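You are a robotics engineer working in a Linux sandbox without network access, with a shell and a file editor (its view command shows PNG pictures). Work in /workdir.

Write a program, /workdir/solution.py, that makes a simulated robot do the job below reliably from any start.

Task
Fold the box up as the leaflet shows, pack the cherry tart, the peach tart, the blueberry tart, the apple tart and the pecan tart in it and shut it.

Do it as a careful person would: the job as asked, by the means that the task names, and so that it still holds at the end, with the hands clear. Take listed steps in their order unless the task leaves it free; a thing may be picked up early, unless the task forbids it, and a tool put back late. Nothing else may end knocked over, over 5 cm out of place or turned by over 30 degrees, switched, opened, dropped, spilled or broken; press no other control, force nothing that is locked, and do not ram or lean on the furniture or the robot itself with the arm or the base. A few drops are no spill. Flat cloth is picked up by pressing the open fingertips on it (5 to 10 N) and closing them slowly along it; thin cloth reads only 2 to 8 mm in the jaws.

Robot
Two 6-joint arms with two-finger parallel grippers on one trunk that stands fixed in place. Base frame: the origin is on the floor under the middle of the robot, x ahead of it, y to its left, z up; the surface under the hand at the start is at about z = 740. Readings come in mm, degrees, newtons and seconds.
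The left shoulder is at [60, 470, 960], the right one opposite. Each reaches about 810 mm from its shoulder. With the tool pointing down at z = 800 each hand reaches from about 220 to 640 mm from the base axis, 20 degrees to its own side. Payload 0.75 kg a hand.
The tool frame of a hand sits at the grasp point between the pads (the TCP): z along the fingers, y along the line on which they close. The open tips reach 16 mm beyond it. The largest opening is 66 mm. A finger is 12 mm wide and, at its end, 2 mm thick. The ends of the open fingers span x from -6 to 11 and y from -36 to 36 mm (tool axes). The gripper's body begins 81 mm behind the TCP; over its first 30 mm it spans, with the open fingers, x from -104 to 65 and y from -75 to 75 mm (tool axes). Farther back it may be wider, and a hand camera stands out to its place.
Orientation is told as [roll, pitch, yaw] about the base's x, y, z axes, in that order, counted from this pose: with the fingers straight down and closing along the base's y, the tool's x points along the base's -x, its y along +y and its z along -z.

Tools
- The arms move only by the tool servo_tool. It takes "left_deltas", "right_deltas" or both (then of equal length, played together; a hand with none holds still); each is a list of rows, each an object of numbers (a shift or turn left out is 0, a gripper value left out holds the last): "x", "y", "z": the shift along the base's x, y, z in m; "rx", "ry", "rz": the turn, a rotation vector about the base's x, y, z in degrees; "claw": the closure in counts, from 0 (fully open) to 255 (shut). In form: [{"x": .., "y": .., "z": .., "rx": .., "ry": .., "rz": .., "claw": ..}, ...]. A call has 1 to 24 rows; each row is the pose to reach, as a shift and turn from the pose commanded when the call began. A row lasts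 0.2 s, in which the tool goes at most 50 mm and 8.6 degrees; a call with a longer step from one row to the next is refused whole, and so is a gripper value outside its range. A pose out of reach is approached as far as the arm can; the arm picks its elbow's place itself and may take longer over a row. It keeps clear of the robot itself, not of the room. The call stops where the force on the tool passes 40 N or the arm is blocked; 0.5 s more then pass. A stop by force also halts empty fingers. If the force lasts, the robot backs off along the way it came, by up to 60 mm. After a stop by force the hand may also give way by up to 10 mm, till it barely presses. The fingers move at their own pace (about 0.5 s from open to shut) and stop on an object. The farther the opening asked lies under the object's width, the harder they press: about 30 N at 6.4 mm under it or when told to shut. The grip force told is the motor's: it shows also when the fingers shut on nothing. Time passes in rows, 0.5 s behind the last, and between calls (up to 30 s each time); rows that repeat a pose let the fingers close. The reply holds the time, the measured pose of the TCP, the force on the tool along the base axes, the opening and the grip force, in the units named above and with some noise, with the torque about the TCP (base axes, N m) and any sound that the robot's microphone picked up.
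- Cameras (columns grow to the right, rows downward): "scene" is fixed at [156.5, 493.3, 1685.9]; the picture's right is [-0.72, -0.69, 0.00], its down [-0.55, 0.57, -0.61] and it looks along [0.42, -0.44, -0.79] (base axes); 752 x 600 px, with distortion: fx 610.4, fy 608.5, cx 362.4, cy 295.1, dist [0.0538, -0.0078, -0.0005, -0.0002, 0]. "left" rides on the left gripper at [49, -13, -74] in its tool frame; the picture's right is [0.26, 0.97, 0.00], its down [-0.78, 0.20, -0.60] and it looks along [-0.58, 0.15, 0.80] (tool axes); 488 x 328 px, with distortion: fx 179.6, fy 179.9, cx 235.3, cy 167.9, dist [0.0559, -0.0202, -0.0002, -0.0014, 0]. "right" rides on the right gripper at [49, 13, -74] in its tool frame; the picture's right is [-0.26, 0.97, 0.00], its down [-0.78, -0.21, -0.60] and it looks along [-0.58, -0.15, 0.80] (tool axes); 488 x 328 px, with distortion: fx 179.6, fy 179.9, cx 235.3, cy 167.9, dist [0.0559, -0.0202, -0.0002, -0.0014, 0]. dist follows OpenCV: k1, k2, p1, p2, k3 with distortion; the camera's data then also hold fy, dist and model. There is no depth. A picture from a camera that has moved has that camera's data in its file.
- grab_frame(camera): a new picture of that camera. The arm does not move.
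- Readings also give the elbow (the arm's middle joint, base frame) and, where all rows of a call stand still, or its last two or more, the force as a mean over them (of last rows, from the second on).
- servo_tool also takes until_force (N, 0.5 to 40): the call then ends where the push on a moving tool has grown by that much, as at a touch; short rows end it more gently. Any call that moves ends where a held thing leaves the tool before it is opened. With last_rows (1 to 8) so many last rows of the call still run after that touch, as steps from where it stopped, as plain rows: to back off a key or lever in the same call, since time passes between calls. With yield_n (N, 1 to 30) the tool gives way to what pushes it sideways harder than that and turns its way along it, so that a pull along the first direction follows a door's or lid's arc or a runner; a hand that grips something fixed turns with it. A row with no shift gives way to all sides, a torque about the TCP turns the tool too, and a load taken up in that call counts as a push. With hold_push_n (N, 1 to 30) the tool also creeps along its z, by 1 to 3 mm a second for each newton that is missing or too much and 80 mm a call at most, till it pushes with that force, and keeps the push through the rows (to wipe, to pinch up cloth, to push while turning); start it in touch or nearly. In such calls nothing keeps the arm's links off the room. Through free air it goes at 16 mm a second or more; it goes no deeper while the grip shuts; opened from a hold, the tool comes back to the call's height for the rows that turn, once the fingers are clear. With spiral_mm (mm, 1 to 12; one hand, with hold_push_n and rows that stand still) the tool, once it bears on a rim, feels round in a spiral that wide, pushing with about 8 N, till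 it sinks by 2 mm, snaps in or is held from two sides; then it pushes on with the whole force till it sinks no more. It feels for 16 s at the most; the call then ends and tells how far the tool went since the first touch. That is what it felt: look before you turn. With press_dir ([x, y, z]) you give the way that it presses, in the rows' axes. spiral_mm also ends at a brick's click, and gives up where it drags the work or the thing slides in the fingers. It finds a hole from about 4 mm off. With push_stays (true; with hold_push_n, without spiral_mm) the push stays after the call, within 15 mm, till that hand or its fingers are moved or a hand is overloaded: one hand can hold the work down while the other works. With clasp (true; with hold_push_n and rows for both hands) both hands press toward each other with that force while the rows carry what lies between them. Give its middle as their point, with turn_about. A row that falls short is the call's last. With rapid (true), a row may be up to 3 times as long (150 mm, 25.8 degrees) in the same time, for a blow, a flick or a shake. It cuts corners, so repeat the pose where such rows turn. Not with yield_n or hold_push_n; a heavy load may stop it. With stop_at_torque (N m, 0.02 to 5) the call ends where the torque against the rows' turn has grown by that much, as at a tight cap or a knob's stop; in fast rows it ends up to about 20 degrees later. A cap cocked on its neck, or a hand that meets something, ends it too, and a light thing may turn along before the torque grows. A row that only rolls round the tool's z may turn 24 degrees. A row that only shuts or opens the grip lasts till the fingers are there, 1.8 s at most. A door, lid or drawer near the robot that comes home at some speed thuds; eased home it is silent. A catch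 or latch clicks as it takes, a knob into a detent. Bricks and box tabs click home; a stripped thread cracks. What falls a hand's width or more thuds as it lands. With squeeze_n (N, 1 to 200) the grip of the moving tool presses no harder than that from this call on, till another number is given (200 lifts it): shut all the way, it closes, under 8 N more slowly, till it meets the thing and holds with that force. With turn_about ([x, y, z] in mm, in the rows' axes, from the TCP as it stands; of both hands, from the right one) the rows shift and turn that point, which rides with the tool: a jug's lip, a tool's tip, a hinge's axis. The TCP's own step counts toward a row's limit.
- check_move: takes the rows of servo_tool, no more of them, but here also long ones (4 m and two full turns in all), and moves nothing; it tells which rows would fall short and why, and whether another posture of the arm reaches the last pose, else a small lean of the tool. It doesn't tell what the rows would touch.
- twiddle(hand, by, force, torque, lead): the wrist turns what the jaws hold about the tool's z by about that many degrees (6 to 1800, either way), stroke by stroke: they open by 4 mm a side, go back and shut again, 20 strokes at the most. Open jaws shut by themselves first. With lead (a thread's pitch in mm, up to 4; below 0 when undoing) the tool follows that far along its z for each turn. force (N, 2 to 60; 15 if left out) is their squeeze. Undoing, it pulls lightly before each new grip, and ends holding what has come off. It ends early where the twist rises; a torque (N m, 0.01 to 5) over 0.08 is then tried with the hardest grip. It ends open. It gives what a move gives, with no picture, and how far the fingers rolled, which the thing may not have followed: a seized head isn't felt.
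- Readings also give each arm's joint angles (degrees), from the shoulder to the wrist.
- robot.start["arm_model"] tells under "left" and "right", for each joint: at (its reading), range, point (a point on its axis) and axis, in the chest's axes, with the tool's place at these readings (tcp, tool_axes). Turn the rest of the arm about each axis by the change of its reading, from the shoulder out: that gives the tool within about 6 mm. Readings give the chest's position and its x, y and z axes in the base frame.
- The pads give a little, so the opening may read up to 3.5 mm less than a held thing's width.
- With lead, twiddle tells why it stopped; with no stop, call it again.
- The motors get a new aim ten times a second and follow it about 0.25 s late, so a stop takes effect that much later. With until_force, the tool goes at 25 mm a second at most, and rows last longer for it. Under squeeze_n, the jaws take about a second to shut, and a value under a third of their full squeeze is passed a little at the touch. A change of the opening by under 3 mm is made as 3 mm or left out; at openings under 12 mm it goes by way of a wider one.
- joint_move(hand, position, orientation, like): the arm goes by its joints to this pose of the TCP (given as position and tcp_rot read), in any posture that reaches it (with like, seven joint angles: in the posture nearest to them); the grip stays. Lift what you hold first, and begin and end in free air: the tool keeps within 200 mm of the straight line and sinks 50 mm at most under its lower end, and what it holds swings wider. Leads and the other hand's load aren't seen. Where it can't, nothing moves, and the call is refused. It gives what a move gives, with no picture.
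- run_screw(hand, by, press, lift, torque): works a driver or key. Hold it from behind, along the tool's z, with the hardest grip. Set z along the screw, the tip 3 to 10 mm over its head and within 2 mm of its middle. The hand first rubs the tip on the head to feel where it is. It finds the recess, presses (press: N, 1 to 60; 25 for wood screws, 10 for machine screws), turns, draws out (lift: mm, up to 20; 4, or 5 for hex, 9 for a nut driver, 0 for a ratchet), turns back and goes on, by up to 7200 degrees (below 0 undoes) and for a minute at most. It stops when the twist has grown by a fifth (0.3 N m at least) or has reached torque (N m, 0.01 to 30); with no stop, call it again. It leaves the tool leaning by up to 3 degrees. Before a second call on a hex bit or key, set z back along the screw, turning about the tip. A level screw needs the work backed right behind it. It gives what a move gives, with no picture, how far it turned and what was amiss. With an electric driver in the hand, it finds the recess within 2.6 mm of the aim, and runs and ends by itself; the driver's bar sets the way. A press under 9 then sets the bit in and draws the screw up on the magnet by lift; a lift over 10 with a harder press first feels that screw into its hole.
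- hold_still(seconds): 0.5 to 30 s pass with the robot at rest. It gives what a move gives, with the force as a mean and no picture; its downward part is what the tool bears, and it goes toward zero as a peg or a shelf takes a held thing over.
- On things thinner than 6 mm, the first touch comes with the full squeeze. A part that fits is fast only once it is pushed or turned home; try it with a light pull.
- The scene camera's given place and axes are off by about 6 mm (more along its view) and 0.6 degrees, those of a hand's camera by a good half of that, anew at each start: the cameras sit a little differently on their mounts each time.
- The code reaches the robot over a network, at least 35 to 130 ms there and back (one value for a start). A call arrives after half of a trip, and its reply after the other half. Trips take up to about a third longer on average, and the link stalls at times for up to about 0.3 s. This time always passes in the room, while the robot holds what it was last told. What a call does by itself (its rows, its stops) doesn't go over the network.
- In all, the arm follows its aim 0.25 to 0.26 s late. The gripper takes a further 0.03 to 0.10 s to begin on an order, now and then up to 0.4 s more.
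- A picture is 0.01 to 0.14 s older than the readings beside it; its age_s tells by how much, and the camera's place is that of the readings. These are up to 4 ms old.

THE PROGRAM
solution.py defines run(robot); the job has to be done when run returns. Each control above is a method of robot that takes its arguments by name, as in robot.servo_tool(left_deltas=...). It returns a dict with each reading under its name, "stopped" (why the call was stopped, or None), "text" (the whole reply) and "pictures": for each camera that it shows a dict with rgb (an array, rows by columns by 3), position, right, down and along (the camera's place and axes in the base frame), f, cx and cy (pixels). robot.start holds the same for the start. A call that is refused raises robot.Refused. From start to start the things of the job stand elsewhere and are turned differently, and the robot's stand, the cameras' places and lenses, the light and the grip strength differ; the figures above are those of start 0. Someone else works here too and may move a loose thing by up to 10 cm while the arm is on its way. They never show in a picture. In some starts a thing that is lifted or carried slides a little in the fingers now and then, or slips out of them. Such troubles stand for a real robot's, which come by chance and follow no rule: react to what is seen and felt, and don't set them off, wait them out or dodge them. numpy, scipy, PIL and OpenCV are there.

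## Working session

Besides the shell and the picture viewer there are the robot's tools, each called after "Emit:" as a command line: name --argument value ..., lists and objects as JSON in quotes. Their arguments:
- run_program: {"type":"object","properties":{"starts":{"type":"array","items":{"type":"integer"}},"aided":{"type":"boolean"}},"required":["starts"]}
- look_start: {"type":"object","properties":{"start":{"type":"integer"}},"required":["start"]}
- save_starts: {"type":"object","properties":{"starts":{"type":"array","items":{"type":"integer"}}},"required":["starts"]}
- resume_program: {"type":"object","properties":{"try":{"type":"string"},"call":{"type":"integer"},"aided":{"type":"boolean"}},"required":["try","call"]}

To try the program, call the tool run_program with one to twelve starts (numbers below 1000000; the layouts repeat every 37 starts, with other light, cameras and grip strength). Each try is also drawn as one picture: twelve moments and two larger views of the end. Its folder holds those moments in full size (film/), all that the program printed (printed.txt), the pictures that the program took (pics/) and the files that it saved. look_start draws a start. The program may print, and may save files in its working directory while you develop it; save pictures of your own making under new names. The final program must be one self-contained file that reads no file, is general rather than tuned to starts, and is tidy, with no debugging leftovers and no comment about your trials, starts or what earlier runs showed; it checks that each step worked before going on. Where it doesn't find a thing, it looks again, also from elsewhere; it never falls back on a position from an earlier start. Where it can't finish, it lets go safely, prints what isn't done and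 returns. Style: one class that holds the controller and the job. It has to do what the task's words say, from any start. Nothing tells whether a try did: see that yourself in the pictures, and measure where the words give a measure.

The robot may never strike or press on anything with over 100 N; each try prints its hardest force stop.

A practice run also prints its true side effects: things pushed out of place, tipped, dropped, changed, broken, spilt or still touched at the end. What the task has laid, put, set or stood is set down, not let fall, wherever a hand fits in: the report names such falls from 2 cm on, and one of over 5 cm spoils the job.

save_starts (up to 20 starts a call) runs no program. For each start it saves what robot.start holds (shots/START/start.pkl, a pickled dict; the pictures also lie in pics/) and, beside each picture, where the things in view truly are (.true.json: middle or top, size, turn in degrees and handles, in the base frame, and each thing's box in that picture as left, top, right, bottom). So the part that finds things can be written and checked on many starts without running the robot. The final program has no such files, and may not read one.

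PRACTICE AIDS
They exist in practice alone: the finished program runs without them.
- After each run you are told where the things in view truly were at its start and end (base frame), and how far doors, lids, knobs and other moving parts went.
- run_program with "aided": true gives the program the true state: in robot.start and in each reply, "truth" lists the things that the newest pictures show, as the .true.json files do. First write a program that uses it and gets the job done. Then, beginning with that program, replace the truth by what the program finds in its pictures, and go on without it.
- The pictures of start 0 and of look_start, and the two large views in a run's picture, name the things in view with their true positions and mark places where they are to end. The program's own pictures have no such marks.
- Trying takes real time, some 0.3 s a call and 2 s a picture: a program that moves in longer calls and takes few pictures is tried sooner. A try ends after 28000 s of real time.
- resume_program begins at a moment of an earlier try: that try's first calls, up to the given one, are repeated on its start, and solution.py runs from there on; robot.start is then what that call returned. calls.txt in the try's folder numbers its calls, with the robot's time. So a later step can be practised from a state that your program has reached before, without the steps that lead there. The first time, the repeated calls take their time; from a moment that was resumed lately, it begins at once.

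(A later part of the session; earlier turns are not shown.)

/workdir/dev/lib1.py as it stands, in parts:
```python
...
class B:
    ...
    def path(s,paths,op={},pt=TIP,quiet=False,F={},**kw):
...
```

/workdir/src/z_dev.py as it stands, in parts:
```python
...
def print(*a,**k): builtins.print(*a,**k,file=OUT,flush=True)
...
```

Emit:
run_program --starts '[824,826,827,832,833,834,838,842,847,848,849,850]'

```text
start 824: the program ran to its end; ended at 1134 s after 677 calls; force stops 0; side effects: none; picture: runs/078_start824/film.png
truly, at the start (base frame, mm): box middle [392.0, -23.0, 741.0], turned 148.0 degrees; cherry tart middle [325.0, -444.0, 760.0], turned -176.0 degrees; box inside top [391.0, -25.0, 743.0], turned 148.0 degrees; peach tart middle [326.0, -534.0, 760.0], turned -136.0 degrees; blueberry tart middle [336.0, -624.0, 760.0], turned -96.0 degrees; apple tart middle [399.0, 404.0, 760.0], turned -94.0 degrees; pecan tart middle [350.0, 324.0, 760.0], turned -54.0 degrees; box right side middle [294.0, 38.0, 741.0], turned to 0.0 degrees (shut 90.0, open 0.0); box front wall middle [456.0, 80.0, 741.0], turned to -0.0 degrees (shut 90.0, open 0.0); box right front ear middle [358.0, 142.0, 741.0], turned to -0.0 degrees (shut 90.0, open 0.0); box wall top middle [470.0, 103.0, 741.0], turned to -0.0 degrees (shut 90.0, open 0.0); box right back ear middle [231.0, -65.0, 741.0], turned to 0.0 degrees (shut 90.0, open 0.0); box back wall middle [329.0, -126.0, 741.0], turned to -0.0 degrees (shut 90.0, open 0.0); box inner wall middle [484.0, 126.0, 741.0], turned to 0.0 degrees (shut 90.0, open 0.0); box left side middle [490.0, -84.0, 741.0], turned to 0.0 degrees (shut 90.0, open 0.0); box left lid wing middle [356.0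, -282.0, 741.0], turned to 0.0 degrees (shut 90.0, open 0.0)
truly, at the end (base frame, mm): box inside top [403.0, 19.0, 743.0], turned 179.0 degrees; cooling board middle [375.0, 364.0, 745.0], turned 146.0 degrees; box wall top middle [404.0, 114.0, 790.0], turned to 86.0 degrees (shut 90.0, open 0.0); box front wall middle [404.0, 117.0, 766.0], turned to 89.4 degrees (shut 90.0, open 0.0); box inner wall middle [404.0, 110.0, 766.0], turned to 93.1 degrees (shut 90.0, open 0.0); box lid flap middle [404.0, 106.0, 767.0], turned to 86.2 degrees (shut 90.0, open 0.0); cooling board middle [329.0, -534.0, 745.0], turned -176.0 degrees; box back wall middle [403.0, -77.0, 766.0], turned to 87.4 degrees (shut 90.0, open 0.0); box lid middle [403.0, 13.0, 788.0], turned to 93.5 degrees (shut 90.0, open 0.0); box right side middle [312.0, 21.0, 766.0], turned to 89.4 degrees (shut 90.0, open 0.0); box right lid wing middle [318.0, 17.0, 769.0], turned to 94.2 degrees (shut 90.0, open 0.0); box left side middle [495.0, 20.0, 766.0], turned to 89.3 degrees (shut 90.0, open 0.0)
truly, parts that move: box right side turns from 90 (shut) to 0 (open) degrees: 0 at the start, 0 to 148.2 on the way, 89.4 at the end; box front wall turns from 90 (shut) to 0 (open) degrees: -0 at the start, -1.9 to 90.8 on the way, 89.4 at the end; box right front ear turns from 90 (shut) to 0 (open) degrees: -0 at the start, -35.9 to 145.9 on the way, 89.6 at the end; box wall top turns from 90 (shut) to 0 (open) degrees: -0 at the start, -0 to 97.7 on the way, 86 at the end; box right back ear turns from 90 (shut) to 0 (open) degrees: 0 at the start, -34.5 to 146.6 on the way, 89.4 at the end; box back wall turns from 90 (shut) to 0 (open) degrees: -0 at the start, -0.1 to 90.5 on the way,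 87.4 at the end; box inner wall turns from 90 (shut) to 0 (open) degrees: 0 at the start, 0 to 109.2 on the way, 93.1 at the end; box left side turns from 90 (shut) to 0 (open) degrees: 0 at the start, 0 to 147.2 on the way, 89.3 at the end

start 826: the program ran to its end; ended at 1091 s after 647 calls; force stops 0; side effects: none; picture: runs/078_start826/film.png
truly, at the start (base frame, mm): box middle [364.0, -73.0, 741.0], turned 170.0 degrees; cherry tart middle [444.0, -499.0, 760.0], turned -79.0 degrees; box inside top [363.0, -75.0, 743.0], turned 170.0 degrees; peach tart middle [533.0, -487.0, 760.0], turned -39.0 degrees; blueberry tart middle [621.0, -467.0, 760.0], turned 1.0 degrees; apple tart middle [441.0, 477.0, 760.0], turned -110.0 degrees; pecan tart middle [371.0, 414.0, 760.0], turned -70.0 degrees; box front wall middle [386.0, 46.0, 741.0], turned to -0.0 degrees (shut 90.0, open 0.0); box wall top middle [391.0, 73.0, 741.0], turned to -0.0 degrees (shut 90.0, open 0.0); box inner wall middle [395.0, 99.0, 741.0], turned to 0.0 degrees (shut 90.0, open 0.0); box right front ear middle [272.0, 68.0, 741.0], turned to -0.0 degrees (shut 90.0, open 0.0); box left lid wing middle [424.0, -328.0, 741.0], turned to 0.0 degrees (shut 90.0, open 0.0); box right side middle [250.0, -52.0, 741.0], turned to 0.0 degrees (shut 90.0, open 0.0); box left front ear middle [500.0, 26.0, 741.0], turned to -0.0 degrees (shut 90.0, open 0.0); box lid middle [321.0, -305.0, 741.0], turned to 0.0 degrees (shut 90.0, open 0.0); cooling board middle [533.0, -484.0, 745.0], turned -79.0 degrees
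truly, at the end (base frame, mm): box inside top [402.0, 11.0, 743.0], turned 180.0 degrees; cooling board middle [406.0, 445.0, 745.0], turned 130.0 degrees; box wall top middle [402.0, 106.0, 790.0], turned to 88.8 degrees (shut 90.0, open 0.0); box front wall middle [402.0, 109.0, 766.0], turned to 89.4 degrees (shut 90.0, open 0.0); box lid flap middle [402.0, 98.0, 768.0], turned to 86.4 degrees (shut 90.0, open 0.0); cooling board middle [533.0, -484.0, 745.0], turned -79.0 degrees; box back wall middle [402.0, -85.0, 766.0], turned to 87.4 degrees (shut 90.0, open 0.0); box lid middle [402.0, 5.0, 788.0], turned to 93.2 degrees (shut 90.0, open 0.0); box right lid wing middle [316.0, 9.0, 770.0], turned to 94.2 degrees (shut 90.0, open 0.0); box right side middle [311.0, 13.0, 766.0], turned to 89.9 degrees (shut 90.0, open 0.0); box left side middle [494.0, 12.0, 766.0], turned to 90.1 degrees (shut 90.0, open 0.0)
truly, parts that move: box front wall turns from 90 (shut) to 0 (open) degrees: -0 at the start, -2.9 to 90.7 on the way, 89.4 at the end; box wall top turns from 90 (shut) to 0 (open) degrees: -0 at the start, -0 to 97.6 on the way, 88.8 at the end; box inner wall turns from 90 (shut) to 0 (open) degrees: 0 at the start, 0 to 109.5 on the way, 90.3 at the end; box right front ear turns from 90 (shut) to 0 (open) degrees: -0 at the start, -42.6 to 147.6 on the way, 89.6 at the end; box left lid wing turns from 90 (shut) to 0 (open) degrees: 0 at the start, 0 to 172 on the way, 88.1 at the end; box right side turns from 90 (shut) to 0 (open) degrees: 0 at the start, 0 to 149.9 on the way, 89.9 at the end; box left front ear turns from 90 (shut) to 0 (open) degrees: -0 at the start, -46.8 to 151.8 on the way, 89.6 at the end; box lid turns from 90 (shut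) to 0 (open) degrees: 0 at the start, -0.4 to 93.2 on the way, 93.2 at the end

start 827: the program ran to its end; ended at 1246 s after 738 calls; force stops 1, the hardest at 40 N; side effects: none; picture: runs/078_start827/film.png
truly, at the start (base frame, mm): box middle [397.0, -151.0, 741.0], turned 148.0 degrees; cherry tart middle [539.0, -484.0, 760.0], turned 140.0 degrees; box inside top [396.0, -153.0, 743.0], turned 148.0 degrees; peach tart middle [477.0, -551.0, 760.0], turned -180.0 degrees; blueberry tart middle [423.0, -622.0, 760.0], turned -140.0 degrees; apple tart middle [453.0, 340.0, 760.0], turned -133.0 degrees; pecan tart middle [364.0, 309.0, 760.0], turned -93.0 degrees; box left lid wing middle [359.0, -410.0, 741.0], turned to 0.0 degrees (shut 90.0, open 0.0); box left back ear middle [431.0, -315.0, 741.0], turned to 0.0 degrees (shut 90.0, open 0.0); box lid middle [271.0, -351.0, 741.0], turned to -0.0 degrees (shut 90.0, open 0.0); box back wall middle [333.0, -254.0, 741.0], turned to -0.0 degrees (shut 90.0, open 0.0); box right front ear middle [365.0, 14.0, 741.0], turned to -0.0 degrees (shut 90.0, open 0.0); box right side middle [299.0, -90.0, 741.0], turned to 0.0 degrees (shut 90.0, open 0.0); cooling board middle [480.0, -552.0, 745.0], turned 140.0 degrees; box lid flap middle [212.0, -445.0, 741.0], turned to 0.0 degrees (shut 90.0, open 0.0); box left side middle [495.0, -213.0, 741.0], turned to 0.0 degrees (shut 90.0, open 0.0)
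truly, at the end (base frame, mm): box middle [398.0, 19.0, 741.0], turned -179.0 degrees; box inside top [398.0, 18.0, 743.0], turned -179.0 degrees; cooling board middle [408.0, 325.0, 745.0], turned 107.0 degrees; box wall top middle [397.0, 113.0, 790.0], turned to 90.4 degrees (shut 90.0, open 0.0); box front wall middle [397.0, 116.0, 766.0], turned to 89.4 degrees (shut 90.0, open 0.0); box inner wall middle [398.0, 109.0, 766.0], turned to 88.8 degrees (shut 90.0, open 0.0); box lid flap middle [398.0, 105.0, 765.0], turned to 85.6 degrees (shut 90.0, open 0.0); box back wall middle [400.0, -78.0, 766.0], turned to 87.5 degrees (shut 90.0, open 0.0); box right back ear middle [335.0, -75.0, 766.0], turned to 89.4 degrees (shut 90.0, open 0.0); cooling board middle [480.0, -552.0, 745.0], turned 140.0 degrees; box lid middle [399.0, 12.0, 787.0], turned to 94.1 degrees (shut 90.0, open 0.0); box right side middle [307.0, 18.0, 766.0], turned to 89.5 degrees (shut 90.0, open 0.0); box right lid wing middle [313.0, 14.0, 768.0], turned to 95.0 degrees (shut 90.0, open 0.0); box left side middle [490.0, 20.0, 766.0], turned to 90.0 degrees (shut 90.0, open 0.0); box left lid wing middle [485.0, 16.0, 768.0], turned to 91.5 degrees (shut 90.0, open 0.0); leaflet middle [777.0, -223.0, 873.0], turned -102.0 degrees
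truly, parts that move: box left lid wing turns from 90 (shut) to 0 (open) degrees: 0 at the start, 0 to 155.9 on the way, 91.5 at the end; box left back ear turns from 90 (shut) to 0 (open) degrees: 0 at the start, -75.5 to 152.9 on the way, 89.4 at the end; box lid turns from 90 (shut) to 0 (open) degrees: -0 at the start, -3.7 to 94.1 on the way, 94.1 at the end; box back wall turns from 90 (shut) to 0 (open) degrees: -0 at the start, -0.3 to 90.5 on the way, 87.5 at the end; box right front ear turns from 90 (shut) to 0 (open) degrees: -0 at the start, -40.3 to 150.9 on the way, 89.6 at the end; box right side turns from 90 (shut) to 0 (open) degrees: 0 at the start, 0 to 149.3 on the way, 89.5 at the end; box lid flap turns from 90 (shut) to 0 (open) degrees: 0 at the start, -7.6 to 124.5 on the way, 85.6 at the end; box left side turns from 90 (shut) to 0 (open) degrees: 0 at the start, 0 to 159.9 on the way, 90 at the end
Trying to raise a side: the left hand was stopped.

start 832: the program ran to its end; ended at 1152 s after 686 calls; force stops 0; side effects: none; picture: runs/078_start832/film.png
truly, at the start (base frame, mm): box middle [474.0, 27.0, 741.0], turned 159.0 degrees; cherry tart middle [329.0, -426.0, 760.0], turned -71.0 degrees; box inside top [474.0, 26.0, 743.0], turned 159.0 degrees; peach tart middle [416.0, -402.0, 760.0], turned -31.0 degrees; blueberry tart middle [500.0, -369.0, 760.0], turned 9.0 degrees; apple tart middle [546.0, 442.0, 760.0], turned 59.0 degrees; pecan tart middle [627.0, 491.0, 760.0], turned 99.0 degrees; box lid middle [390.0, -193.0, 741.0], turned to 0.0 degrees (shut 90.0, open 0.0); box back wall middle [431.0, -85.0, 741.0], turned to -0.0 degrees (shut 90.0, open 0.0); box right lid wing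 middle [290.0, -159.0, 741.0], turned to 0.0 degrees (shut 90.0, open 0.0); box left lid wing middle [488.0, -234.0, 741.0], turned to 0.0 degrees (shut 90.0, open 0.0); box lid flap middle [350.0, -297.0, 741.0], turned to 0.0 degrees (shut 90.0, open 0.0); box right side middle [366.0, 69.0, 741.0], turned to 0.0 degrees (shut 90.0, open 0.0); box right back ear middle [323.0, -44.0, 741.0], turned to 0.0 degrees (shut 90.0, open 0.0); box right front ear middle [410.0, 183.0, 741.0], turned to -0.0 degrees (shut 90.0, open 0.0); box left back ear middle [539.0, -126.0, 741.0], turned to 0.0 degrees (shut 90.0, open 0.0)
truly, at the end (base frame, mm): box inside top [410.0, 18.0, 743.0], turned -179.0 degrees; cooling board middle [415.0, -399.0, 745.0], turned -71.0 degrees; box wall top middle [408.0, 114.0, 790.0], turned to 85.3 degrees (shut 90.0, open 0.0); box front wall middle [408.0, 117.0, 766.0], turned to 89.4 degrees (shut 90.0, open 0.0); box inner wall middle [408.0, 110.0, 766.0], turned to 93.8 degrees (shut 90.0, open 0.0); box lid flap middle [408.0, 105.0, 767.0], turned to 86.4 degrees (shut 90.0, open 0.0); box back wall middle [411.0, -77.0, 766.0], turned to 87.4 degrees (shut 90.0, open 0.0); cooling board middle [587.0, 467.0, 745.0], turned -61.0 degrees; box lid middle [410.0, 13.0, 788.0], turned to 93.3 degrees (shut 90.0, open 0.0); box right lid wing middle [325.0, 15.0, 769.0], turned to 95.9 degrees (shut 90.0, open 0.0); box right side middle [318.0, 19.0, 766.0], turned to 89.7 degrees (shut 90.0, open 0.0); box left side middle [501.0, 21.0, 766.0], turned to 89.3 degrees (shut 90.0, open 0.0); leaflet middle [763.0, 150.0, 873.0], turned -83.0 degrees
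truly, parts that move: box lid turns from 90 (shut) to 0 (open) degrees: 0 at the start, -2.5 to 93.3 on the way, 93.3 at the end; box back wall turns from 90 (shut) to 0 (open) degrees: -0 at the start, -0.2 to 90.5 on the way, 87.4 at the end; box right lid wing turns from 90 (shut) to 0 (open) degrees: 0 at the start, 0 to 161.1 on the way, 95.9 at the end; box left lid wing turns from 90 (shut) to 0 (open) degrees: 0 at the start, -0.3 to 160.3 on the way, 91.3 at the end; box lid flap turns from 90 (shut) to 0 (open) degrees: 0 at the start, -3.9 to 115.6 on the way, 86.4 at the end; box right side turns from 90 (shut) to 0 (open) degrees: 0 at the start, 0 to 147.4 on the way, 89.7 at the end; box right back ear turns from 90 (shut) to 0 (open) degrees: 0 at the start, -30.8 to 148 on the way, 89.4 at the end; box right front ear turns from 90 (shut) to 0 (open) degrees: -0 at the start, -32.2 to 147.2 on the way, 89.6 at the end

start 833: the program ran to its end; ended at 1142 s after 653 calls; force stops 0; side effects: none; picture: runs/078_start833/film.png
truly, at the start (base frame, mm): box middle [454.0, 65.0, 741.0], turned -178.0 degrees; cherry tart middle [517.0, -561.0, 760.0], turned 28.0 degrees; box inside top [454.0, 63.0, 743.0], turned -178.0 degrees; peach tart middle [480.0, -479.0, 760.0], turned 68.0 degrees; blueberry tart middle [434.0, -401.0, 760.0], turned 108.0 degrees; apple tart middle [501.0, 457.0, 760.0], turned 121.0 degrees; pecan tart middle [495.0, 551.0, 760.0], turned 161.0 degrees; box right lid wing middle [356.0, -178.0, 741.0], turned to 0.0 degrees (shut 90.0, open 0.0); box lid middle [461.0, -171.0, 741.0], turned to 0.0 degrees (shut 90.0, open 0.0); box right front ear middle [334.0, 183.0, 741.0], turned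 to -0.0 degrees (shut 90.0, open 0.0); box right side middle [338.0, 61.0, 741.0], turned to 0.0 degrees (shut 90.0, open 0.0); box right back ear middle [342.0, -59.0, 741.0], turned to 0.0 degrees (shut 90.0, open 0.0); box lid flap middle [465.0, -282.0, 741.0], turned to 0.0 degrees (shut 90.0, open 0.0); box back wall middle [458.0, -56.0, 741.0], turned to -0.0 degrees (shut 90.0, open 0.0); box front wall middle [450.0, 186.0, 741.0], turned to -0.0 degrees (shut 90.0, open 0.0); box wall top middle [449.0, 213.0, 741.0], turned to -0.0 degrees (shut 90.0, open 0.0)
truly, at the end (base frame, mm): box inside top [410.0, 16.0, 743.0], turned -179.0 degrees; box wall top middle [408.0, 112.0, 790.0], turned to 87.2 degrees (shut 90.0, open 0.0); cooling board middle [477.0, -481.0, 745.0], turned 28.0 degrees; box front wall middle [408.0, 115.0, 766.0], turned to 89.4 degrees (shut 90.0, open 0.0); box inner wall middle [408.0, 108.0, 766.0], turned to 92.0 degrees (shut 90.0, open 0.0); box lid flap middle [408.0, 103.0, 767.0], turned to 86.2 degrees (shut 90.0, open 0.0); cooling board middle [498.0, 504.0, 745.0], turned 1.0 degrees; box back wall middle [411.0, -80.0, 766.0], turned to 87.4 degrees (shut 90.0, open 0.0); box lid middle [410.0, 11.0, 788.0], turned to 93.5 degrees (shut 90.0, open 0.0); box right lid wing middle [324.0, 13.0, 769.0], turned to 95.5 degrees (shut 90.0, open 0.0); box right side middle [318.0, 17.0, 766.0], turned to 90.2 degrees (shut 90.0, open 0.0); box left side middle [501.0, 19.0, 766.0], turned to 90.0 degrees (shut 90.0, open 0.0)
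truly, parts that move: box right lid wing turns from 90 (shut) to 0 (open) degrees: 0 at the start, 0 to 160.5 on the way, 95.5 at the end; box lid turns from 90 (shut) to 0 (open) degrees: 0 at the start, -3 to 93.5 on the way, 93.5 at the end; box right front ear turns from 90 (shut) to 0 (open) degrees: -0 at the start, -44.4 to 149.3 on the way, 89.6 at the end; box right side turns from 90 (shut) to 0 (open) degrees: 0 at the start, 0 to 150.4 on the way, 90.2 at the end; box right back ear turns from 90 (shut) to 0 (open) degrees: 0 at the start, -43.9 to 148.3 on the way, 89.4 at the end; box lid flap turns from 90 (shut) to 0 (open) degrees: 0 at the start, -6.9 to 114.4 on the way, 86.2 at the end; box back wall turns from 90 (shut) to 0 (open) degrees: -0 at the start, -0 to 90.5 on the way, 87.4 at the end; box front wall turns from 90 (shut) to 0 (open) degrees: -0 at the start, -2 to 90.5 on the way, 89.4 at the end

start 834: the program ran to its end; ended at 1169 s after 698 calls; force stops 0; side effects: none; picture: runs/078_start834/film.png
truly, at the start (base frame, mm): box middle [437.0, 105.0, 741.0], turned 150.0 degrees; cherry tart middle [517.0, -355.0, 760.0], turned -169.0 degrees; box inside top [436.0, 103.0, 743.0], turned 150.0 degrees; peach tart middle [529.0, -445.0, 760.0], turned -129.0 degrees; blueberry tart middle [549.0, -532.0, 760.0], turned -89.0 degrees; apple tart middle [552.0, 497.0, 760.0], turned -110.0 degrees; pecan tart middle [483.0, 433.0, 760.0], turned -70.0 degrees; box right side middle [337.0, 163.0, 741.0], turned to 0.0 degrees (shut 90.0, open 0.0); box right front ear middle [399.0, 269.0, 741.0], turned to -0.0 degrees (shut 90.0, open 0.0); box front wall middle [498.0, 209.0, 741.0], turned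 to -0.0 degrees (shut 90.0, open 0.0); box wall top middle [512.0, 232.0, 741.0], turned to -0.0 degrees (shut 90.0, open 0.0); box left lid wing middle [407.0, -156.0, 741.0], turned to 0.0 degrees (shut 90.0, open 0.0); box right back ear middle [276.0, 59.0, 741.0], turned to 0.0 degrees (shut 90.0, open 0.0); box inner wall middle [525.0, 256.0, 741.0], turned to 0.0 degrees (shut 90.0, open 0.0); box lid flap middle [261.0, -195.0, 741.0], turned to 0.0 degrees (shut 90.0, open 0.0); box back wall middle [376.0, 0.0, 741.0], turned to -0.0 degrees (shut 90.0, open 0.0)
truly, at the end (base frame, mm): box inside top [407.0, 40.0, 743.0], turned -180.0 degrees; box wall top middle [406.0, 135.0, 790.0], turned to 85.7 degrees (shut 90.0, open 0.0); box front wall middle [406.0, 138.0, 766.0], turned to 89.4 degrees (shut 90.0, open 0.0); box inner wall middle [406.0, 131.0, 766.0], turned to 93.4 degrees (shut 90.0, open 0.0); box lid flap middle [406.0, 127.0, 768.0], turned to 86.4 degrees (shut 90.0, open 0.0); cooling board middle [532.0, -444.0, 745.0], turned -169.0 degrees; cooling board middle [517.0, 465.0, 745.0], turned 130.0 degrees; box back wall middle [408.0, -56.0, 766.0], turned to 87.4 degrees (shut 90.0, open 0.0); box lid middle [407.0, 34.0, 788.0], turned to 93.3 degrees (shut 90.0, open 0.0); box right lid wing middle [321.0, 37.0, 770.0], turned to 93.7 degrees (shut 90.0, open 0.0); box right side middle [315.0, 41.0, 766.0], turned to 89.6 degrees (shut 90.0, open 0.0); box left side middle [499.0, 42.0, 766.0], turned to 89.3 degrees (shut 90.0, open 0.0)
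truly, parts that move: box right side turns from 90 (shut) to 0 (open) degrees: 0 at the start, -0.1 to 148.1 on the way, 89.6 at the end; box right front ear turns from 90 (shut) to 0 (open) degrees: -0 at the start, -35.1 to 147.2 on the way, 89.6 at the end; box front wall turns from 90 (shut) to 0 (open) degrees: -0 at the start, -2.1 to 90.7 on the way, 89.4 at the end; box wall top turns from 90 (shut) to 0 (open) degrees: -0 at the start, -0 to 97.6 on the way, 85.7 at the end; box left lid wing turns from 90 (shut) to 0 (open) degrees: 0 at the start, 0 to 156.3 on the way, 86.8 at the end; box right back ear turns from 90 (shut) to 0 (open) degrees: 0 at the start, -34.1 to 146.9 on the way, 89.4 at the end; box inner wall turns from 90 (shut) to 0 (open) degrees: 0 at the start, 0 to 109.2 on the way, 93.4 at the end; box lid flap turns from 90 (shut) to 0 (open) degrees: 0 at the start, -6.6 to 111.5 on the way, 86.4 at the end

start 838: the program ran to its end; ended at 1062 s after 630 calls; force stops 0; side effects: none; picture: runs/078_start838/film.png
truly, at the start (base frame, mm): box middle [405.0, 46.0, 741.0], turned -175.0 degrees; cherry tart middle [446.0, -450.0, 760.0], turned -126.0 degrees; box inside top [405.0, 44.0, 743.0], turned -175.0 degrees; peach tart middle [516.0, -506.0, 760.0], turned -86.0 degrees; blueberry tart middle [592.0, -556.0, 760.0], turned -46.0 degrees; apple tart middle [485.0, 422.0, 760.0], turned 87.0 degrees; pecan tart middle [534.0, 502.0, 760.0], turned 127.0 degrees; box right side middle [289.0, 36.0, 741.0], turned to 0.0 degrees (shut 90.0, open 0.0); box front wall middle [394.0, 166.0, 741.0], turned to -0.0 degrees (shut 90.0, open 0.0); box right front ear middle [279.0, 158.0, 741.0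], turned to -0.0 degrees (shut 90.0, open 0.0); box wall top middle [392.0, 193.0, 741.0], turned to -0.0 degrees (shut 90.0, open 0.0); box inner wall middle [389.0, 220.0, 741.0], turned to 0.0 degrees (shut 90.0, open 0.0); box right lid wing middle [320.0, -202.0, 741.0], turned to 0.0 degrees (shut 90.0, open 0.0); box lid middle [425.0, -190.0, 741.0], turned to 0.0 degrees (shut 90.0, open 0.0); box back wall middle [415.0, -75.0, 741.0], turned to -0.0 degrees (shut 90.0, open 0.0); box right back ear middle [300.0, -84.0, 741.0], turned to 0.0 degrees (shut 90.0, open 0.0)
truly, at the end (base frame, mm): box inside top [400.0, 14.0, 743.0], turned 180.0 degrees; box wall top middle [401.0, 109.0, 789.0], turned to 90.8 degrees (shut 90.0, open 0.0); cooling board middle [509.0, 462.0, 745.0], turned -33.0 degrees; box front wall middle [401.0, 113.0, 766.0], turned to 89.4 degrees (shut 90.0, open 0.0); box inner wall middle [401.0, 106.0, 766.0], turned to 88.3 degrees (shut 90.0, open 0.0); box lid flap middle [401.0, 101.0, 764.0], turned to 85.4 degrees (shut 90.0, open 0.0); cooling board middle [518.0, -504.0, 745.0], turned -126.0 degrees; box back wall middle [400.0, -82.0, 766.0], turned to 87.5 degrees (shut 90.0, open 0.0); box lid middle [400.0, 9.0, 787.0], turned to 94.3 degrees (shut 90.0, open 0.0); box right side middle [309.0, 16.0, 766.0], turned to 89.5 degrees (shut 90.0, open 0.0); box right lid wing middle [316.0, 12.0, 768.0], turned to 96.9 degrees (shut 90.0, open 0.0); box left side middle [492.0, 16.0, 766.0], turned to 89.9 degrees (shut 90.0, open 0.0)
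truly, parts that move: box right side turns from 90 (shut) to 0 (open) degrees: 0 at the start, 0 to 150.6 on the way, 89.5 at the end; box front wall turns from 90 (shut) to 0 (open) degrees: -0 at the start, -2.6 to 90.5 on the way, 89.4 at the end; box right front ear turns from 90 (shut) to 0 (open) degrees: -0 at the start, -45.2 to 150.9 on the way, 89.6 at the end; box wall top turns from 90 (shut) to 0 (open) degrees: -0 at the start, -0 to 97.3 on the way, 90.8 at the end; box inner wall turns from 90 (shut) to 0 (open) degrees: 0 at the start, 0 to 109.8 on the way, 88.3 at the end; box right lid wing turns from 90 (shut) to 0 (open) degrees: 0 at the start, 0 to 162.6 on the way, 96.9 at the end; box lid turns from 90 (shut) to 0 (open) degrees: 0 at the start, -0.5 to 94.3 on the way, 94.3 at the end; box back wall turns from 90 (shut) to 0 (open) degrees: -0 at the start, -0.3 to 90.5 on the way, 87.5 at the end

start 842: the program ran to its end; ended at 1195 s after 661 calls; force stops 0; side effects: none; picture: runs/078_start842/film.png
truly, at the start (base frame, mm): box middle [450.0, 56.0, 741.0], turned 178.0 degrees; cherry tart middle [619.0, -432.0, 760.0], turned 89.0 degrees; box inside top [450.0, 54.0, 743.0], turned 178.0 degrees; peach tart middle [529.0, -426.0, 760.0], turned 129.0 degrees; blueberry tart middle [439.0, -429.0, 760.0], turned 169.0 degrees; apple tart middle [552.0, 434.0, 760.0], turned -179.0 degrees; pecan tart middle [468.0, 476.0, 760.0], turned -139.0 degrees; box right lid wing middle [337.0, -181.0, 741.0], turned to 0.0 degrees (shut 90.0, open 0.0); box right side middle [334.0, 59.0, 741.0], turned to 0.0 degrees (shut 90.0, open 0.0); box right front ear middle [338.0, 181.0, 741.0], turned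 to -0.0 degrees (shut 90.0, open 0.0); box right back ear middle [331.0, -61.0, 741.0], turned to 0.0 degrees (shut 90.0, open 0.0); box front wall middle [453.0, 177.0, 741.0], turned to -0.0 degrees (shut 90.0, open 0.0); box lid middle [443.0, -180.0, 741.0], turned to 0.0 degrees (shut 90.0, open 0.0); box wall top middle [454.0, 204.0, 741.0], turned to -0.0 degrees (shut 90.0, open 0.0); box back wall middle [446.0, -65.0, 741.0], turned to -0.0 degrees (shut 90.0, open 0.0); box inner wall middle [455.0, 231.0, 741.0], turned to 0.0 degrees (shut 90.0, open 0.0)
truly, at the end (base frame, mm): box middle [396.0, 20.0, 741.0], turned 179.0 degrees; box inside top [396.0, 18.0, 743.0], turned 179.0 degrees; box wall top middle [398.0, 113.0, 790.0], turned to 85.2 degrees (shut 90.0, open 0.0); cooling board middle [510.0, 455.0, 745.0], turned 61.0 degrees; cooling board middle [529.0, -429.0, 745.0], turned 89.0 degrees; box front wall middle [398.0, 116.0, 766.0], turned to 89.4 degrees (shut 90.0, open 0.0); box inner wall middle [398.0, 109.0, 766.0], turned to 93.9 degrees (shut 90.0, open 0.0); box lid flap middle [398.0, 105.0, 768.0], turned to 86.5 degrees (shut 90.0, open 0.0); box back wall middle [393.0, -78.0, 766.0], turned to 87.4 degrees (shut 90.0, open 0.0); box lid middle [395.0, 13.0, 788.0], turned to 93.2 degrees (shut 90.0, open 0.0); box right lid wing middle [310.0, 18.0, 770.0], turned to 94.5 degrees (shut 90.0, open 0.0); box right side middle [304.0, 22.0, 766.0], turned to 89.3 degrees (shut 90.0, open 0.0); box left side middle [487.0, 17.0, 766.0], turned to 90.0 degrees (shut 90.0, open 0.0)
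truly, parts that move: box right lid wing turns from 90 (shut) to 0 (open) degrees: 0 at the start, -0.4 to 161.6 on the way, 94.5 at the end; box right side turns from 90 (shut) to 0 (open) degrees: 0 at the start, 0 to 149.8 on the way, 89.3 at the end; box right front ear turns from 90 (shut) to 0 (open) degrees: -0 at the start, -42 to 146.7 on the way, 89.6 at the end; box right back ear turns from 90 (shut) to 0 (open) degrees: 0 at the start, -41.3 to 148.5 on the way, 89.4 at the end; box front wall turns from 90 (shut) to 0 (open) degrees: -0 at the start, -2.5 to 90.6 on the way, 89.4 at the end; box lid turns from 90 (shut) to 0 (open) degrees: 0 at the start, -0.1 to 93.2 on the way, 93.2 at the end; box wall top turns from 90 (shut) to 0 (open) degrees: -0 at the start, -0 to 97.6 on the way, 85.2 at the end; box back wall turns from 90 (shut) to 0 (open) degrees: -0 at the start, -0.1 to 90.5 on the way, 87.4 at the end

start 847: the program ran to its end; ended at 1091 s after 671 calls; force stops 0; side effects: none; picture: runs/078_start847/film.png
truly, at the start (base frame, mm): box middle [365.0, 39.0, 741.0], turned -157.0 degrees; cherry tart middle [373.0, -398.0, 760.0], turned -101.0 degrees; box inside top [365.0, 37.0, 743.0], turned -157.0 degrees; peach tart middle [461.0, -420.0, 760.0], turned -61.0 degrees; blueberry tart middle [550.0, -434.0, 760.0], turned -21.0 degrees; apple tart middle [439.0, 451.0, 760.0], turned 63.0 degrees; pecan tart middle [516.0, 505.0, 760.0], turned 103.0 degrees; box front wall middle [318.0, 150.0, 741.0], turned to -0.0 degrees (shut 90.0, open 0.0); box wall top middle [307.0, 175.0, 741.0], turned to -0.0 degrees (shut 90.0, open 0.0); box inner wall middle [297.0, 200.0, 741.0], turned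 to 0.0 degrees (shut 90.0, open 0.0); box right front ear middle [211.0, 107.0, 741.0], turned to -0.0 degrees (shut 90.0, open 0.0); box left front ear middle [424.0, 196.0, 741.0], turned to -0.0 degrees (shut 90.0, open 0.0); box right side middle [258.0, -6.0, 741.0], turned to 0.0 degrees (shut 90.0, open 0.0); box left side middle [471.0, 83.0, 741.0], turned to 0.0 degrees (shut 90.0, open 0.0); box right back ear middle [305.0, -117.0, 741.0], turned to 0.0 degrees (shut 90.0, open 0.0); box right lid wing middle [360.0, -223.0, 741.0], turned to 0.0 degrees (shut 90.0, open 0.0)
truly, at the end (base frame, mm): box middle [401.0, 25.0, 741.0], turned -178.0 degrees; box inside top [401.0, 23.0, 743.0], turned -178.0 degrees; cooling board middle [461.0, -417.0, 745.0], turned -101.0 degrees; box wall top middle [399.0, 118.0, 790.0], turned to 84.7 degrees (shut 90.0, open 0.0); cooling board middle [478.0, 478.0, 745.0], turned -57.0 degrees; box front wall middle [399.0, 122.0, 766.0], turned to 89.4 degrees (shut 90.0, open 0.0); box inner wall middle [399.0, 114.0, 767.0], turned to 94.4 degrees (shut 90.0, open 0.0); box lid flap middle [399.0, 110.0, 769.0], turned to 86.7 degrees (shut 90.0, open 0.0); box back wall middle [404.0, -73.0, 766.0], turned to 87.4 degrees (shut 90.0, open 0.0); box lid middle [401.0, 18.0, 789.0], turned to 92.9 degrees (shut 90.0, open 0.0); box right lid wing middle [315.0, 18.0, 770.0], turned to 92.9 degrees (shut 90.0, open 0.0); box right side middle [309.0, 22.0, 766.0], turned to 89.5 degrees (shut 90.0, open 0.0); box left side middle [493.0, 27.0, 766.0], turned to 89.9 degrees (shut 90.0, open 0.0)
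truly, parts that move: box front wall turns from 90 (shut) to 0 (open) degrees: -0 at the start, -1.6 to 90.5 on the way, 89.4 at the end; box wall top turns from 90 (shut) to 0 (open) degrees: -0 at the start, -0.1 to 97.4 on the way, 84.7 at the end; box inner wall turns from 90 (shut) to 0 (open) degrees: 0 at the start, 0 to 110.2 on the way, 94.4 at the end; box right front ear turns from 90 (shut) to 0 (open) degrees: -0 at the start, -31.4 to 145.8 on the way, 89.6 at the end; box left front ear turns from 90 (shut) to 0 (open) degrees: -0 at the start, -71.3 to 152.5 on the way, 89.6 at the end; box right side turns from 90 (shut) to 0 (open) degrees: 0 at the start, 0 to 147.2 on the way, 89.5 at the end; box left side turns from 90 (shut) to 0 (open) degrees: 0 at the start, 0 to 158.6 on the way, 89.9 at the end; box right back ear turns from 90 (shut) to 0 (open) degrees: 0 at the start, -29.8 to 149.6 on the way, 89.4 at the end

start 848: the program ran to its end; ended at 1125 s after 690 calls; force stops 0; side effects: none; picture: runs/078_start848/film.png
truly, at the start (base frame, mm): box middle [474.0, -2.0, 741.0], turned 163.0 degrees; cherry tart middle [321.0, -443.0, 760.0], turned -99.0 degrees; box inside top [474.0, -4.0, 743.0], turned 163.0 degrees; peach tart middle [410.0, -462.0, 760.0], turned -59.0 degrees; blueberry tart middle [499.0, -472.0, 760.0], turned -19.0 degrees; apple tart middle [501.0, 378.0, 760.0], turned -38.0 degrees; pecan tart middle [540.0, 292.0, 760.0], turned 2.0 degrees; box right side middle [363.0, 31.0, 741.0], turned to 0.0 degrees (shut 90.0, open 0.0); box right front ear middle [399.0, 148.0, 741.0], turned to -0.0 degrees (shut 90.0, open 0.0); box right back ear middle [329.0, -84.0, 741.0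], turned to 0.0 degrees (shut 90.0, open 0.0); box front wall middle [509.0, 113.0, 741.0], turned to -0.0 degrees (shut 90.0, open 0.0); box back wall middle [439.0, -118.0, 741.0], turned to -0.0 degrees (shut 90.0, open 0.0); box wall top middle [517.0, 140.0, 741.0], turned to -0.0 degrees (shut 90.0, open 0.0); box inner wall middle [524.0, 165.0, 741.0], turned to 0.0 degrees (shut 90.0, open 0.0); box right lid wing middle [304.0, -201.0, 741.0], turned to 0.0 degrees (shut 90.0, open 0.0); box lid middle [406.0, -229.0, 741.0], turned to 0.0 degrees (shut 90.0, open 0.0)
truly, at the end (base frame, mm): box inside top [402.0, 25.0, 743.0], turned -179.0 degrees; cooling board middle [522.0, 339.0, 745.0], turned -157.0 degrees; cooling board middle [410.0, -459.0, 745.0], turned -99.0 degrees; box wall top middle [400.0, 121.0, 790.0], turned to 88.8 degrees (shut 90.0, open 0.0); box front wall middle [400.0, 124.0, 766.0], turned to 89.4 degrees (shut 90.0, open 0.0); box lid flap middle [400.0, 112.0, 763.0], turned to 85.2 degrees (shut 90.0, open 0.0); box back wall middle [403.0, -71.0, 766.0], turned to 87.5 degrees (shut 90.0, open 0.0); box lid middle [402.0, 20.0, 786.0], turned to 94.6 degrees (shut 90.0, open 0.0); box right side middle [310.0, 26.0, 766.0], turned to 89.6 degrees (shut 90.0, open 0.0); box right lid wing middle [316.0, 21.0, 767.0], turned to 95.1 degrees (shut 90.0, open 0.0); box left side middle [493.0, 28.0, 766.0], turned to 89.6 degrees (shut 90.0, open 0.0); box left lid wing middle [489.0, 24.0, 767.0], turned to 89.6 degrees (shut 90.0, open 0.0)
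truly, parts that move: box right side turns from 90 (shut) to 0 (open) degrees: 0 at the start, 0 to 152.9 on the way, 89.6 at the end; box right front ear turns from 90 (shut) to 0 (open) degrees: -0 at the start, -53.3 to 149.1 on the way, 89.6 at the end; box right back ear turns from 90 (shut) to 0 (open) degrees: 0 at the start, -52.9 to 149 on the way, 89.4 at the end; box front wall turns from 90 (shut) to 0 (open) degrees: -0 at the start, -2.5 to 90.8 on the way, 89.4 at the end; box back wall turns from 90 (shut) to 0 (open) degrees: -0 at the start, -0 to 90.5 on the way, 87.5 at the end; box wall top turns from 90 (shut) to 0 (open) degrees: -0 at the start, -0 to 97.5 on the way, 88.8 at the end; box inner wall turns from 90 (shut) to 0 (open) degrees: 0 at the start, 0 to 109.8 on the way, 90.4 at the end; box right lid wing turns from 90 (shut) to 0 (open) degrees: 0 at the start, -0.2 to 162.2 on the way, 95.1 at the end

start 849: the program ran to its end; ended at 1124 s after 667 calls; force stops 0; side effects: none; picture: runs/078_start849/film.png
truly, at the start (base frame, mm): box middle [478.0, -16.0, 741.0], turned 171.0 degrees; cherry tart middle [398.0, -526.0, 760.0], turned -93.0 degrees; box inside top [478.0, -18.0, 743.0], turned 171.0 degrees; peach tart middle [488.0, -536.0, 760.0], turned -53.0 degrees; blueberry tart middle [578.0, -536.0, 760.0], turned -13.0 degrees; apple tart middle [331.0, 300.0, 760.0], turned 51.0 degrees; pecan tart middle [418.0, 336.0, 760.0], turned 91.0 degrees; box right side middle [364.0, 2.0, 741.0], turned to 0.0 degrees (shut 90.0, open 0.0); box right front ear middle [383.0, 123.0, 741.0], turned to -0.0 degrees (shut 90.0, open 0.0); box lid flap middle [425.0, -359.0, 741.0], turned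 to 0.0 degrees (shut 90.0, open 0.0); box right back ear middle [346.0, -117.0, 741.0], turned to 0.0 degrees (shut 90.0, open 0.0); box lid middle [442.0, -250.0, 741.0], turned to 0.0 degrees (shut 90.0, open 0.0); box front wall middle [497.0, 103.0, 741.0], turned to -0.0 degrees (shut 90.0, open 0.0); box right lid wing middle [337.0, -237.0, 741.0], turned to 0.0 degrees (shut 90.0, open 0.0); box wall top middle [501.0, 130.0, 741.0], turned to -0.0 degrees (shut 90.0, open 0.0); box inner wall middle [505.0, 157.0, 741.0], turned to 0.0 degrees (shut 90.0, open 0.0)
truly, at the end (base frame, mm): box middle [398.0, 23.0, 741.0], turned -180.0 degrees; box inside top [398.0, 21.0, 743.0], turned -180.0 degrees; cooling board middle [374.0, 318.0, 745.0], turned -69.0 degrees; box wall top middle [398.0, 117.0, 790.0], turned to 85.8 degrees (shut 90.0, open 0.0); box front wall middle [398.0, 120.0, 766.0], turned to 89.4 degrees (shut 90.0, open 0.0); box inner wall middle [398.0, 113.0, 766.0], turned to 93.3 degrees (shut 90.0, open 0.0); box lid flap middle [398.0, 108.0, 765.0], turned to 85.8 degrees (shut 90.0, open 0.0); cooling board middle [488.0, -533.0, 745.0], turned -93.0 degrees; box back wall middle [398.0, -74.0, 766.0], turned to 87.6 degrees (shut 90.0, open 0.0); box right back ear middle [334.0, -70.0, 766.0], turned to 89.7 degrees (shut 90.0, open 0.0); box lid middle [398.0, 16.0, 787.0], turned to 94.0 degrees (shut 90.0, open 0.0); box right side middle [307.0, 23.0, 766.0], turned to 89.5 degrees (shut 90.0, open 0.0); box right lid wing middle [313.0, 19.0, 768.0], turned to 95.2 degrees (shut 90.0, open 0.0); box left side middle [490.0, 23.0, 766.0], turned to 89.5 degrees (shut 90.0, open 0.0); box left lid wing middle [485.0,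 19.0, 768.0], turned to 90.0 degrees (shut 90.0, open 0.0)
truly, parts that move: box right side turns from 90 (shut) to 0 (open) degrees: 0 at the start, 0 to 147.5 on the way, 89.5 at the end; box right front ear turns from 90 (shut) to 0 (open) degrees: -0 at the start, -33 to 147.5 on the way, 89.6 at the end; box lid flap turns from 90 (shut) to 0 (open) degrees: 0 at the start, -9.3 to 117.6 on the way, 85.8 at the end; box right back ear turns from 90 (shut) to 0 (open) degrees: 0 at the start, -31.4 to 149.1 on the way, 89.7 at the end; box lid turns from 90 (shut) to 0 (open) degrees: 0 at the start, -3.7 to 94 on the way, 94 at the end; box front wall turns from 90 (shut) to 0 (open) degrees: -0 at the start, -2.7 to 90.9 on the way, 89.4 at the end; box right lid wing turns from 90 (shut) to 0 (open) degrees: 0 at the start, -0.6 to 161.2 on the way, 95.2 at the end; box wall top turns from 90 (shut) to 0 (open) degrees: -0 at the start, -0.1 to 97.4 on the way, 85.8 at the end

start 850: the program ran to its end; ended at 1094 s after 666 calls; force stops 0; side effects: none; picture: runs/078_start850/film.png
truly, at the start (base frame, mm): box middle [450.0, 120.0, 741.0], turned 171.0 degrees; cherry tart middle [460.0, -570.0, 760.0], turned 17.0 degrees; box inside top [450.0, 119.0, 743.0], turned 171.0 degrees; peach tart middle [438.0, -482.0, 760.0], turned 57.0 degrees; blueberry tart middle [407.0, -398.0, 760.0], turned 97.0 degrees; apple tart middle [503.0, 494.0, 760.0], turned -71.0 degrees; pecan tart middle [488.0, 401.0, 760.0], turned -31.0 degrees; box right side middle [336.0, 138.0, 741.0], turned to 0.0 degrees (shut 90.0, open 0.0); box right back ear middle [318.0, 19.0, 741.0], turned to 0.0 degrees (shut 90.0, open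 0.0); box right front ear middle [354.0, 259.0, 741.0], turned to -0.0 degrees (shut 90.0, open 0.0); box back wall middle [432.0, 1.0, 741.0], turned to -0.0 degrees (shut 90.0, open 0.0); box front wall middle [468.0, 240.0, 741.0], turned to -0.0 degrees (shut 90.0, open 0.0); box lid flap middle [399.0, -223.0, 741.0], turned to 0.0 degrees (shut 90.0, open 0.0); box wall top middle [472.0, 267.0, 741.0], turned to -0.0 degrees (shut 90.0, open 0.0); box lid middle [415.0, -113.0, 741.0], turned to 0.0 degrees (shut 90.0, open 0.0); box right lid wing middle [310.0, -101.0, 741.0], turned to 0.0 degrees (shut 90.0, open 0.0)
truly, at the end (base frame, mm): box inside top [398.0, 18.0, 743.0], turned -180.0 degrees; cooling board middle [496.0, 447.0, 745.0], turned 169.0 degrees; cooling board middle [435.0, -483.0, 745.0], turned 17.0 degrees; box wall top middle [398.0, 114.0, 789.0], turned to 91.1 degrees (shut 90.0, open 0.0); box front wall middle [398.0, 117.0, 766.0], turned to 89.4 degrees (shut 90.0, open 0.0); box inner wall middle [398.0, 110.0, 766.0], turned to 88.0 degrees (shut 90.0, open 0.0); box lid flap middle [398.0, 105.0, 767.0], turned to 86.1 degrees (shut 90.0, open 0.0); box back wall middle [399.0, -78.0, 766.0], turned to 87.5 degrees (shut 90.0, open 0.0); box lid middle [398.0, 13.0, 788.0], turned to 93.5 degrees (shut 90.0, open 0.0); box right side middle [307.0, 19.0, 766.0], turned to 90.1 degrees (shut 90.0, open 0.0); box right lid wing middle [313.0, 15.0, 769.0], turned to 95.7 degrees (shut 90.0, open 0.0); box left side middle [490.0, 21.0, 766.0], turned to 89.9 degrees (shut 90.0, open 0.0); box left lid wing middle [485.0, 17.0, 769.0], turned to 90.1 degrees (shut 90.0, open 0.0)
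truly, parts that move: box right side turns from 90 (shut) to 0 (open) degrees: 0 at the start, -0.1 to 152.1 on the way, 90.1 at the end; box right back ear turns from 90 (shut) to 0 (open) degrees: 0 at the start, -50.2 to 149.4 on the way, 89.4 at the end; box right front ear turns from 90 (shut) to 0 (open) degrees: -0 at the start, -50.6 to 148.2 on the way, 89.6 at the end; box back wall turns from 90 (shut) to 0 (open) degrees: -0 at the start, -0 to 90.5 on the way, 87.5 at the end; box front wall turns from 90 (shut) to 0 (open) degrees: -0 at the start, -2.8 to 90.5 on the way, 89.4 at the end; box lid flap turns from 90 (shut) to 0 (open) degrees: 0 at the start, -5.9 to 115.8 on the way, 86.1 at the end; box wall top turns from 90 (shut) to 0 (open) degrees: -0 at the start, -0 to 97.5 on the way, 91.1 at the end; box lid turns from 90 (shut) to 0 (open) degrees: 0 at the start, -3 to 93.5 on the way, 93.5 at the end
```

```bash
cd /workdir; for d in runs/078_*; do echo "$d: $(wc -l < $d/printed.txt) lines: $(cat $d/printed.txt)"; done; ls runs/078_start827; ls runs/078_start827/pics | wc -l; ls runs/078_start827/pics | tail -22; grep -n -i "stop" runs/078_start827/calls.txt | head; head -5 runs/078_start827/calls.txt
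```

```text
runs/078_start824: 0 lines: 
runs/078_start826: 0 lines: 
runs/078_start827: 1 lines: Trying to raise a side: the left hand was stopped.
runs/078_start832: 0 lines: 
runs/078_start833: 0 lines: 
runs/078_start834: 0 lines: 
runs/078_start838: 0 lines: 
runs/078_start842: 0 lines: 
runs/078_start847: 0 lines: 
runs/078_start848: 0 lines: 
runs/078_start849: 0 lines: 
runs/078_start850: 0 lines: 
calls.txt
film
film.png
pics
printed.txt
solution.py
346
711_left.json
711_left.png
714_left.json
714_left.png
716_left.json
716_left.png
722_left.json
722_left.png
723_scene.json
723_scene.png
728_left.json
728_left.png
739_left.json
739_left.png
740_scene.json
740_scene.png
760_left.json
760_left.png
761_scene.json
761_scene.png
762_left.json
762_left.png
1 0.8 s joint_move
2 1.7 s joint_move
3 3.1 s servo_tool
4 8.0 s servo_tool
5 9.3 s servo_tool
```

View /workdir/runs/078_start827/film.png

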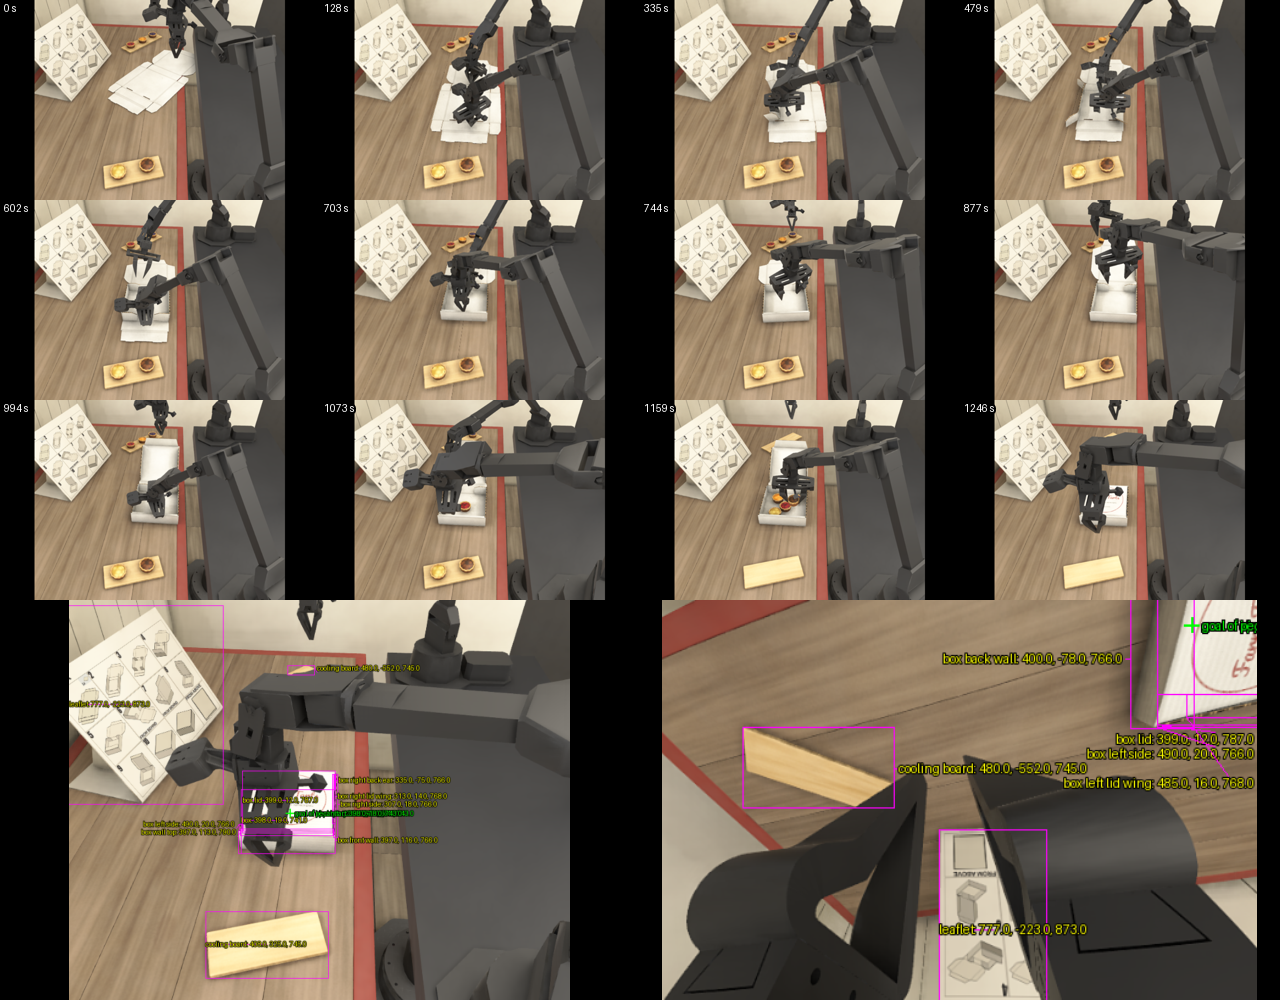

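```bash
cd /workdir && cat > /tmp/mont.py <<'E'
import glob, os, cv2, numpy as np
tiles=[]; ends=[]
for d in sorted(glob.glob('runs/078_start*')):
    ps=sorted(glob.glob(d+'/pics/*_left.png')+glob.glob(d+'/pics/*_right.png'), key=lambda p:int(os.path.basename(p).split('_')[0]))
    sc={int(os.path.basename(p).split('_')[0]) for p in glob.glob(d+'/pics/*_scene.png')}
    lone=[p for p in ps if int(os.path.basename(p).split('_')[0])+1 not in sc]
    print(d,[os.path.basename(p) for p in lone[-3:]])
    for store,p in ((tiles,lone[-2]),(ends,lone[-1])):
        im=cv2.imread(p); cv2.putText(im,d[-3:],(5,22),0,0.8,(0,255,255),2); store.append(im)
for store,n in ((tiles,'v/a.png'),(ends,'v/b.png')):
    cv2.imwrite(n,np.vstack([np.hstack(store[i:i+3]) for i in range(0,12,3)]))
E
python3 /tmp/mont.py
```

```text
runs/078_start824 ['657_left.png', '669_left.png', '698_left.png']
runs/078_start826 ['630_left.png', '642_left.png', '671_left.png']
runs/078_start827 ['716_left.png', '728_left.png', '762_left.png']
runs/078_start832 ['666_left.png', '678_left.png', '707_left.png']
runs/078_start833 ['637_left.png', '649_left.png', '678_left.png']
runs/078_start834 ['678_left.png', '690_left.png', '719_left.png']
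runs/078_start838 ['609_left.png', '621_left.png', '652_left.png']
runs/078_start842 ['645_left.png', '657_left.png', '686_left.png']
runs/078_start847 ['653_left.png', '665_left.png', '694_left.png']
runs/078_start848 ['669_left.png', '681_left.png', '712_left.png']
runs/078_start849 ['647_left.png', '659_left.png', '690_left.png']
runs/078_start850 ['650_left.png', '662_left.png', '691_left.png']
```

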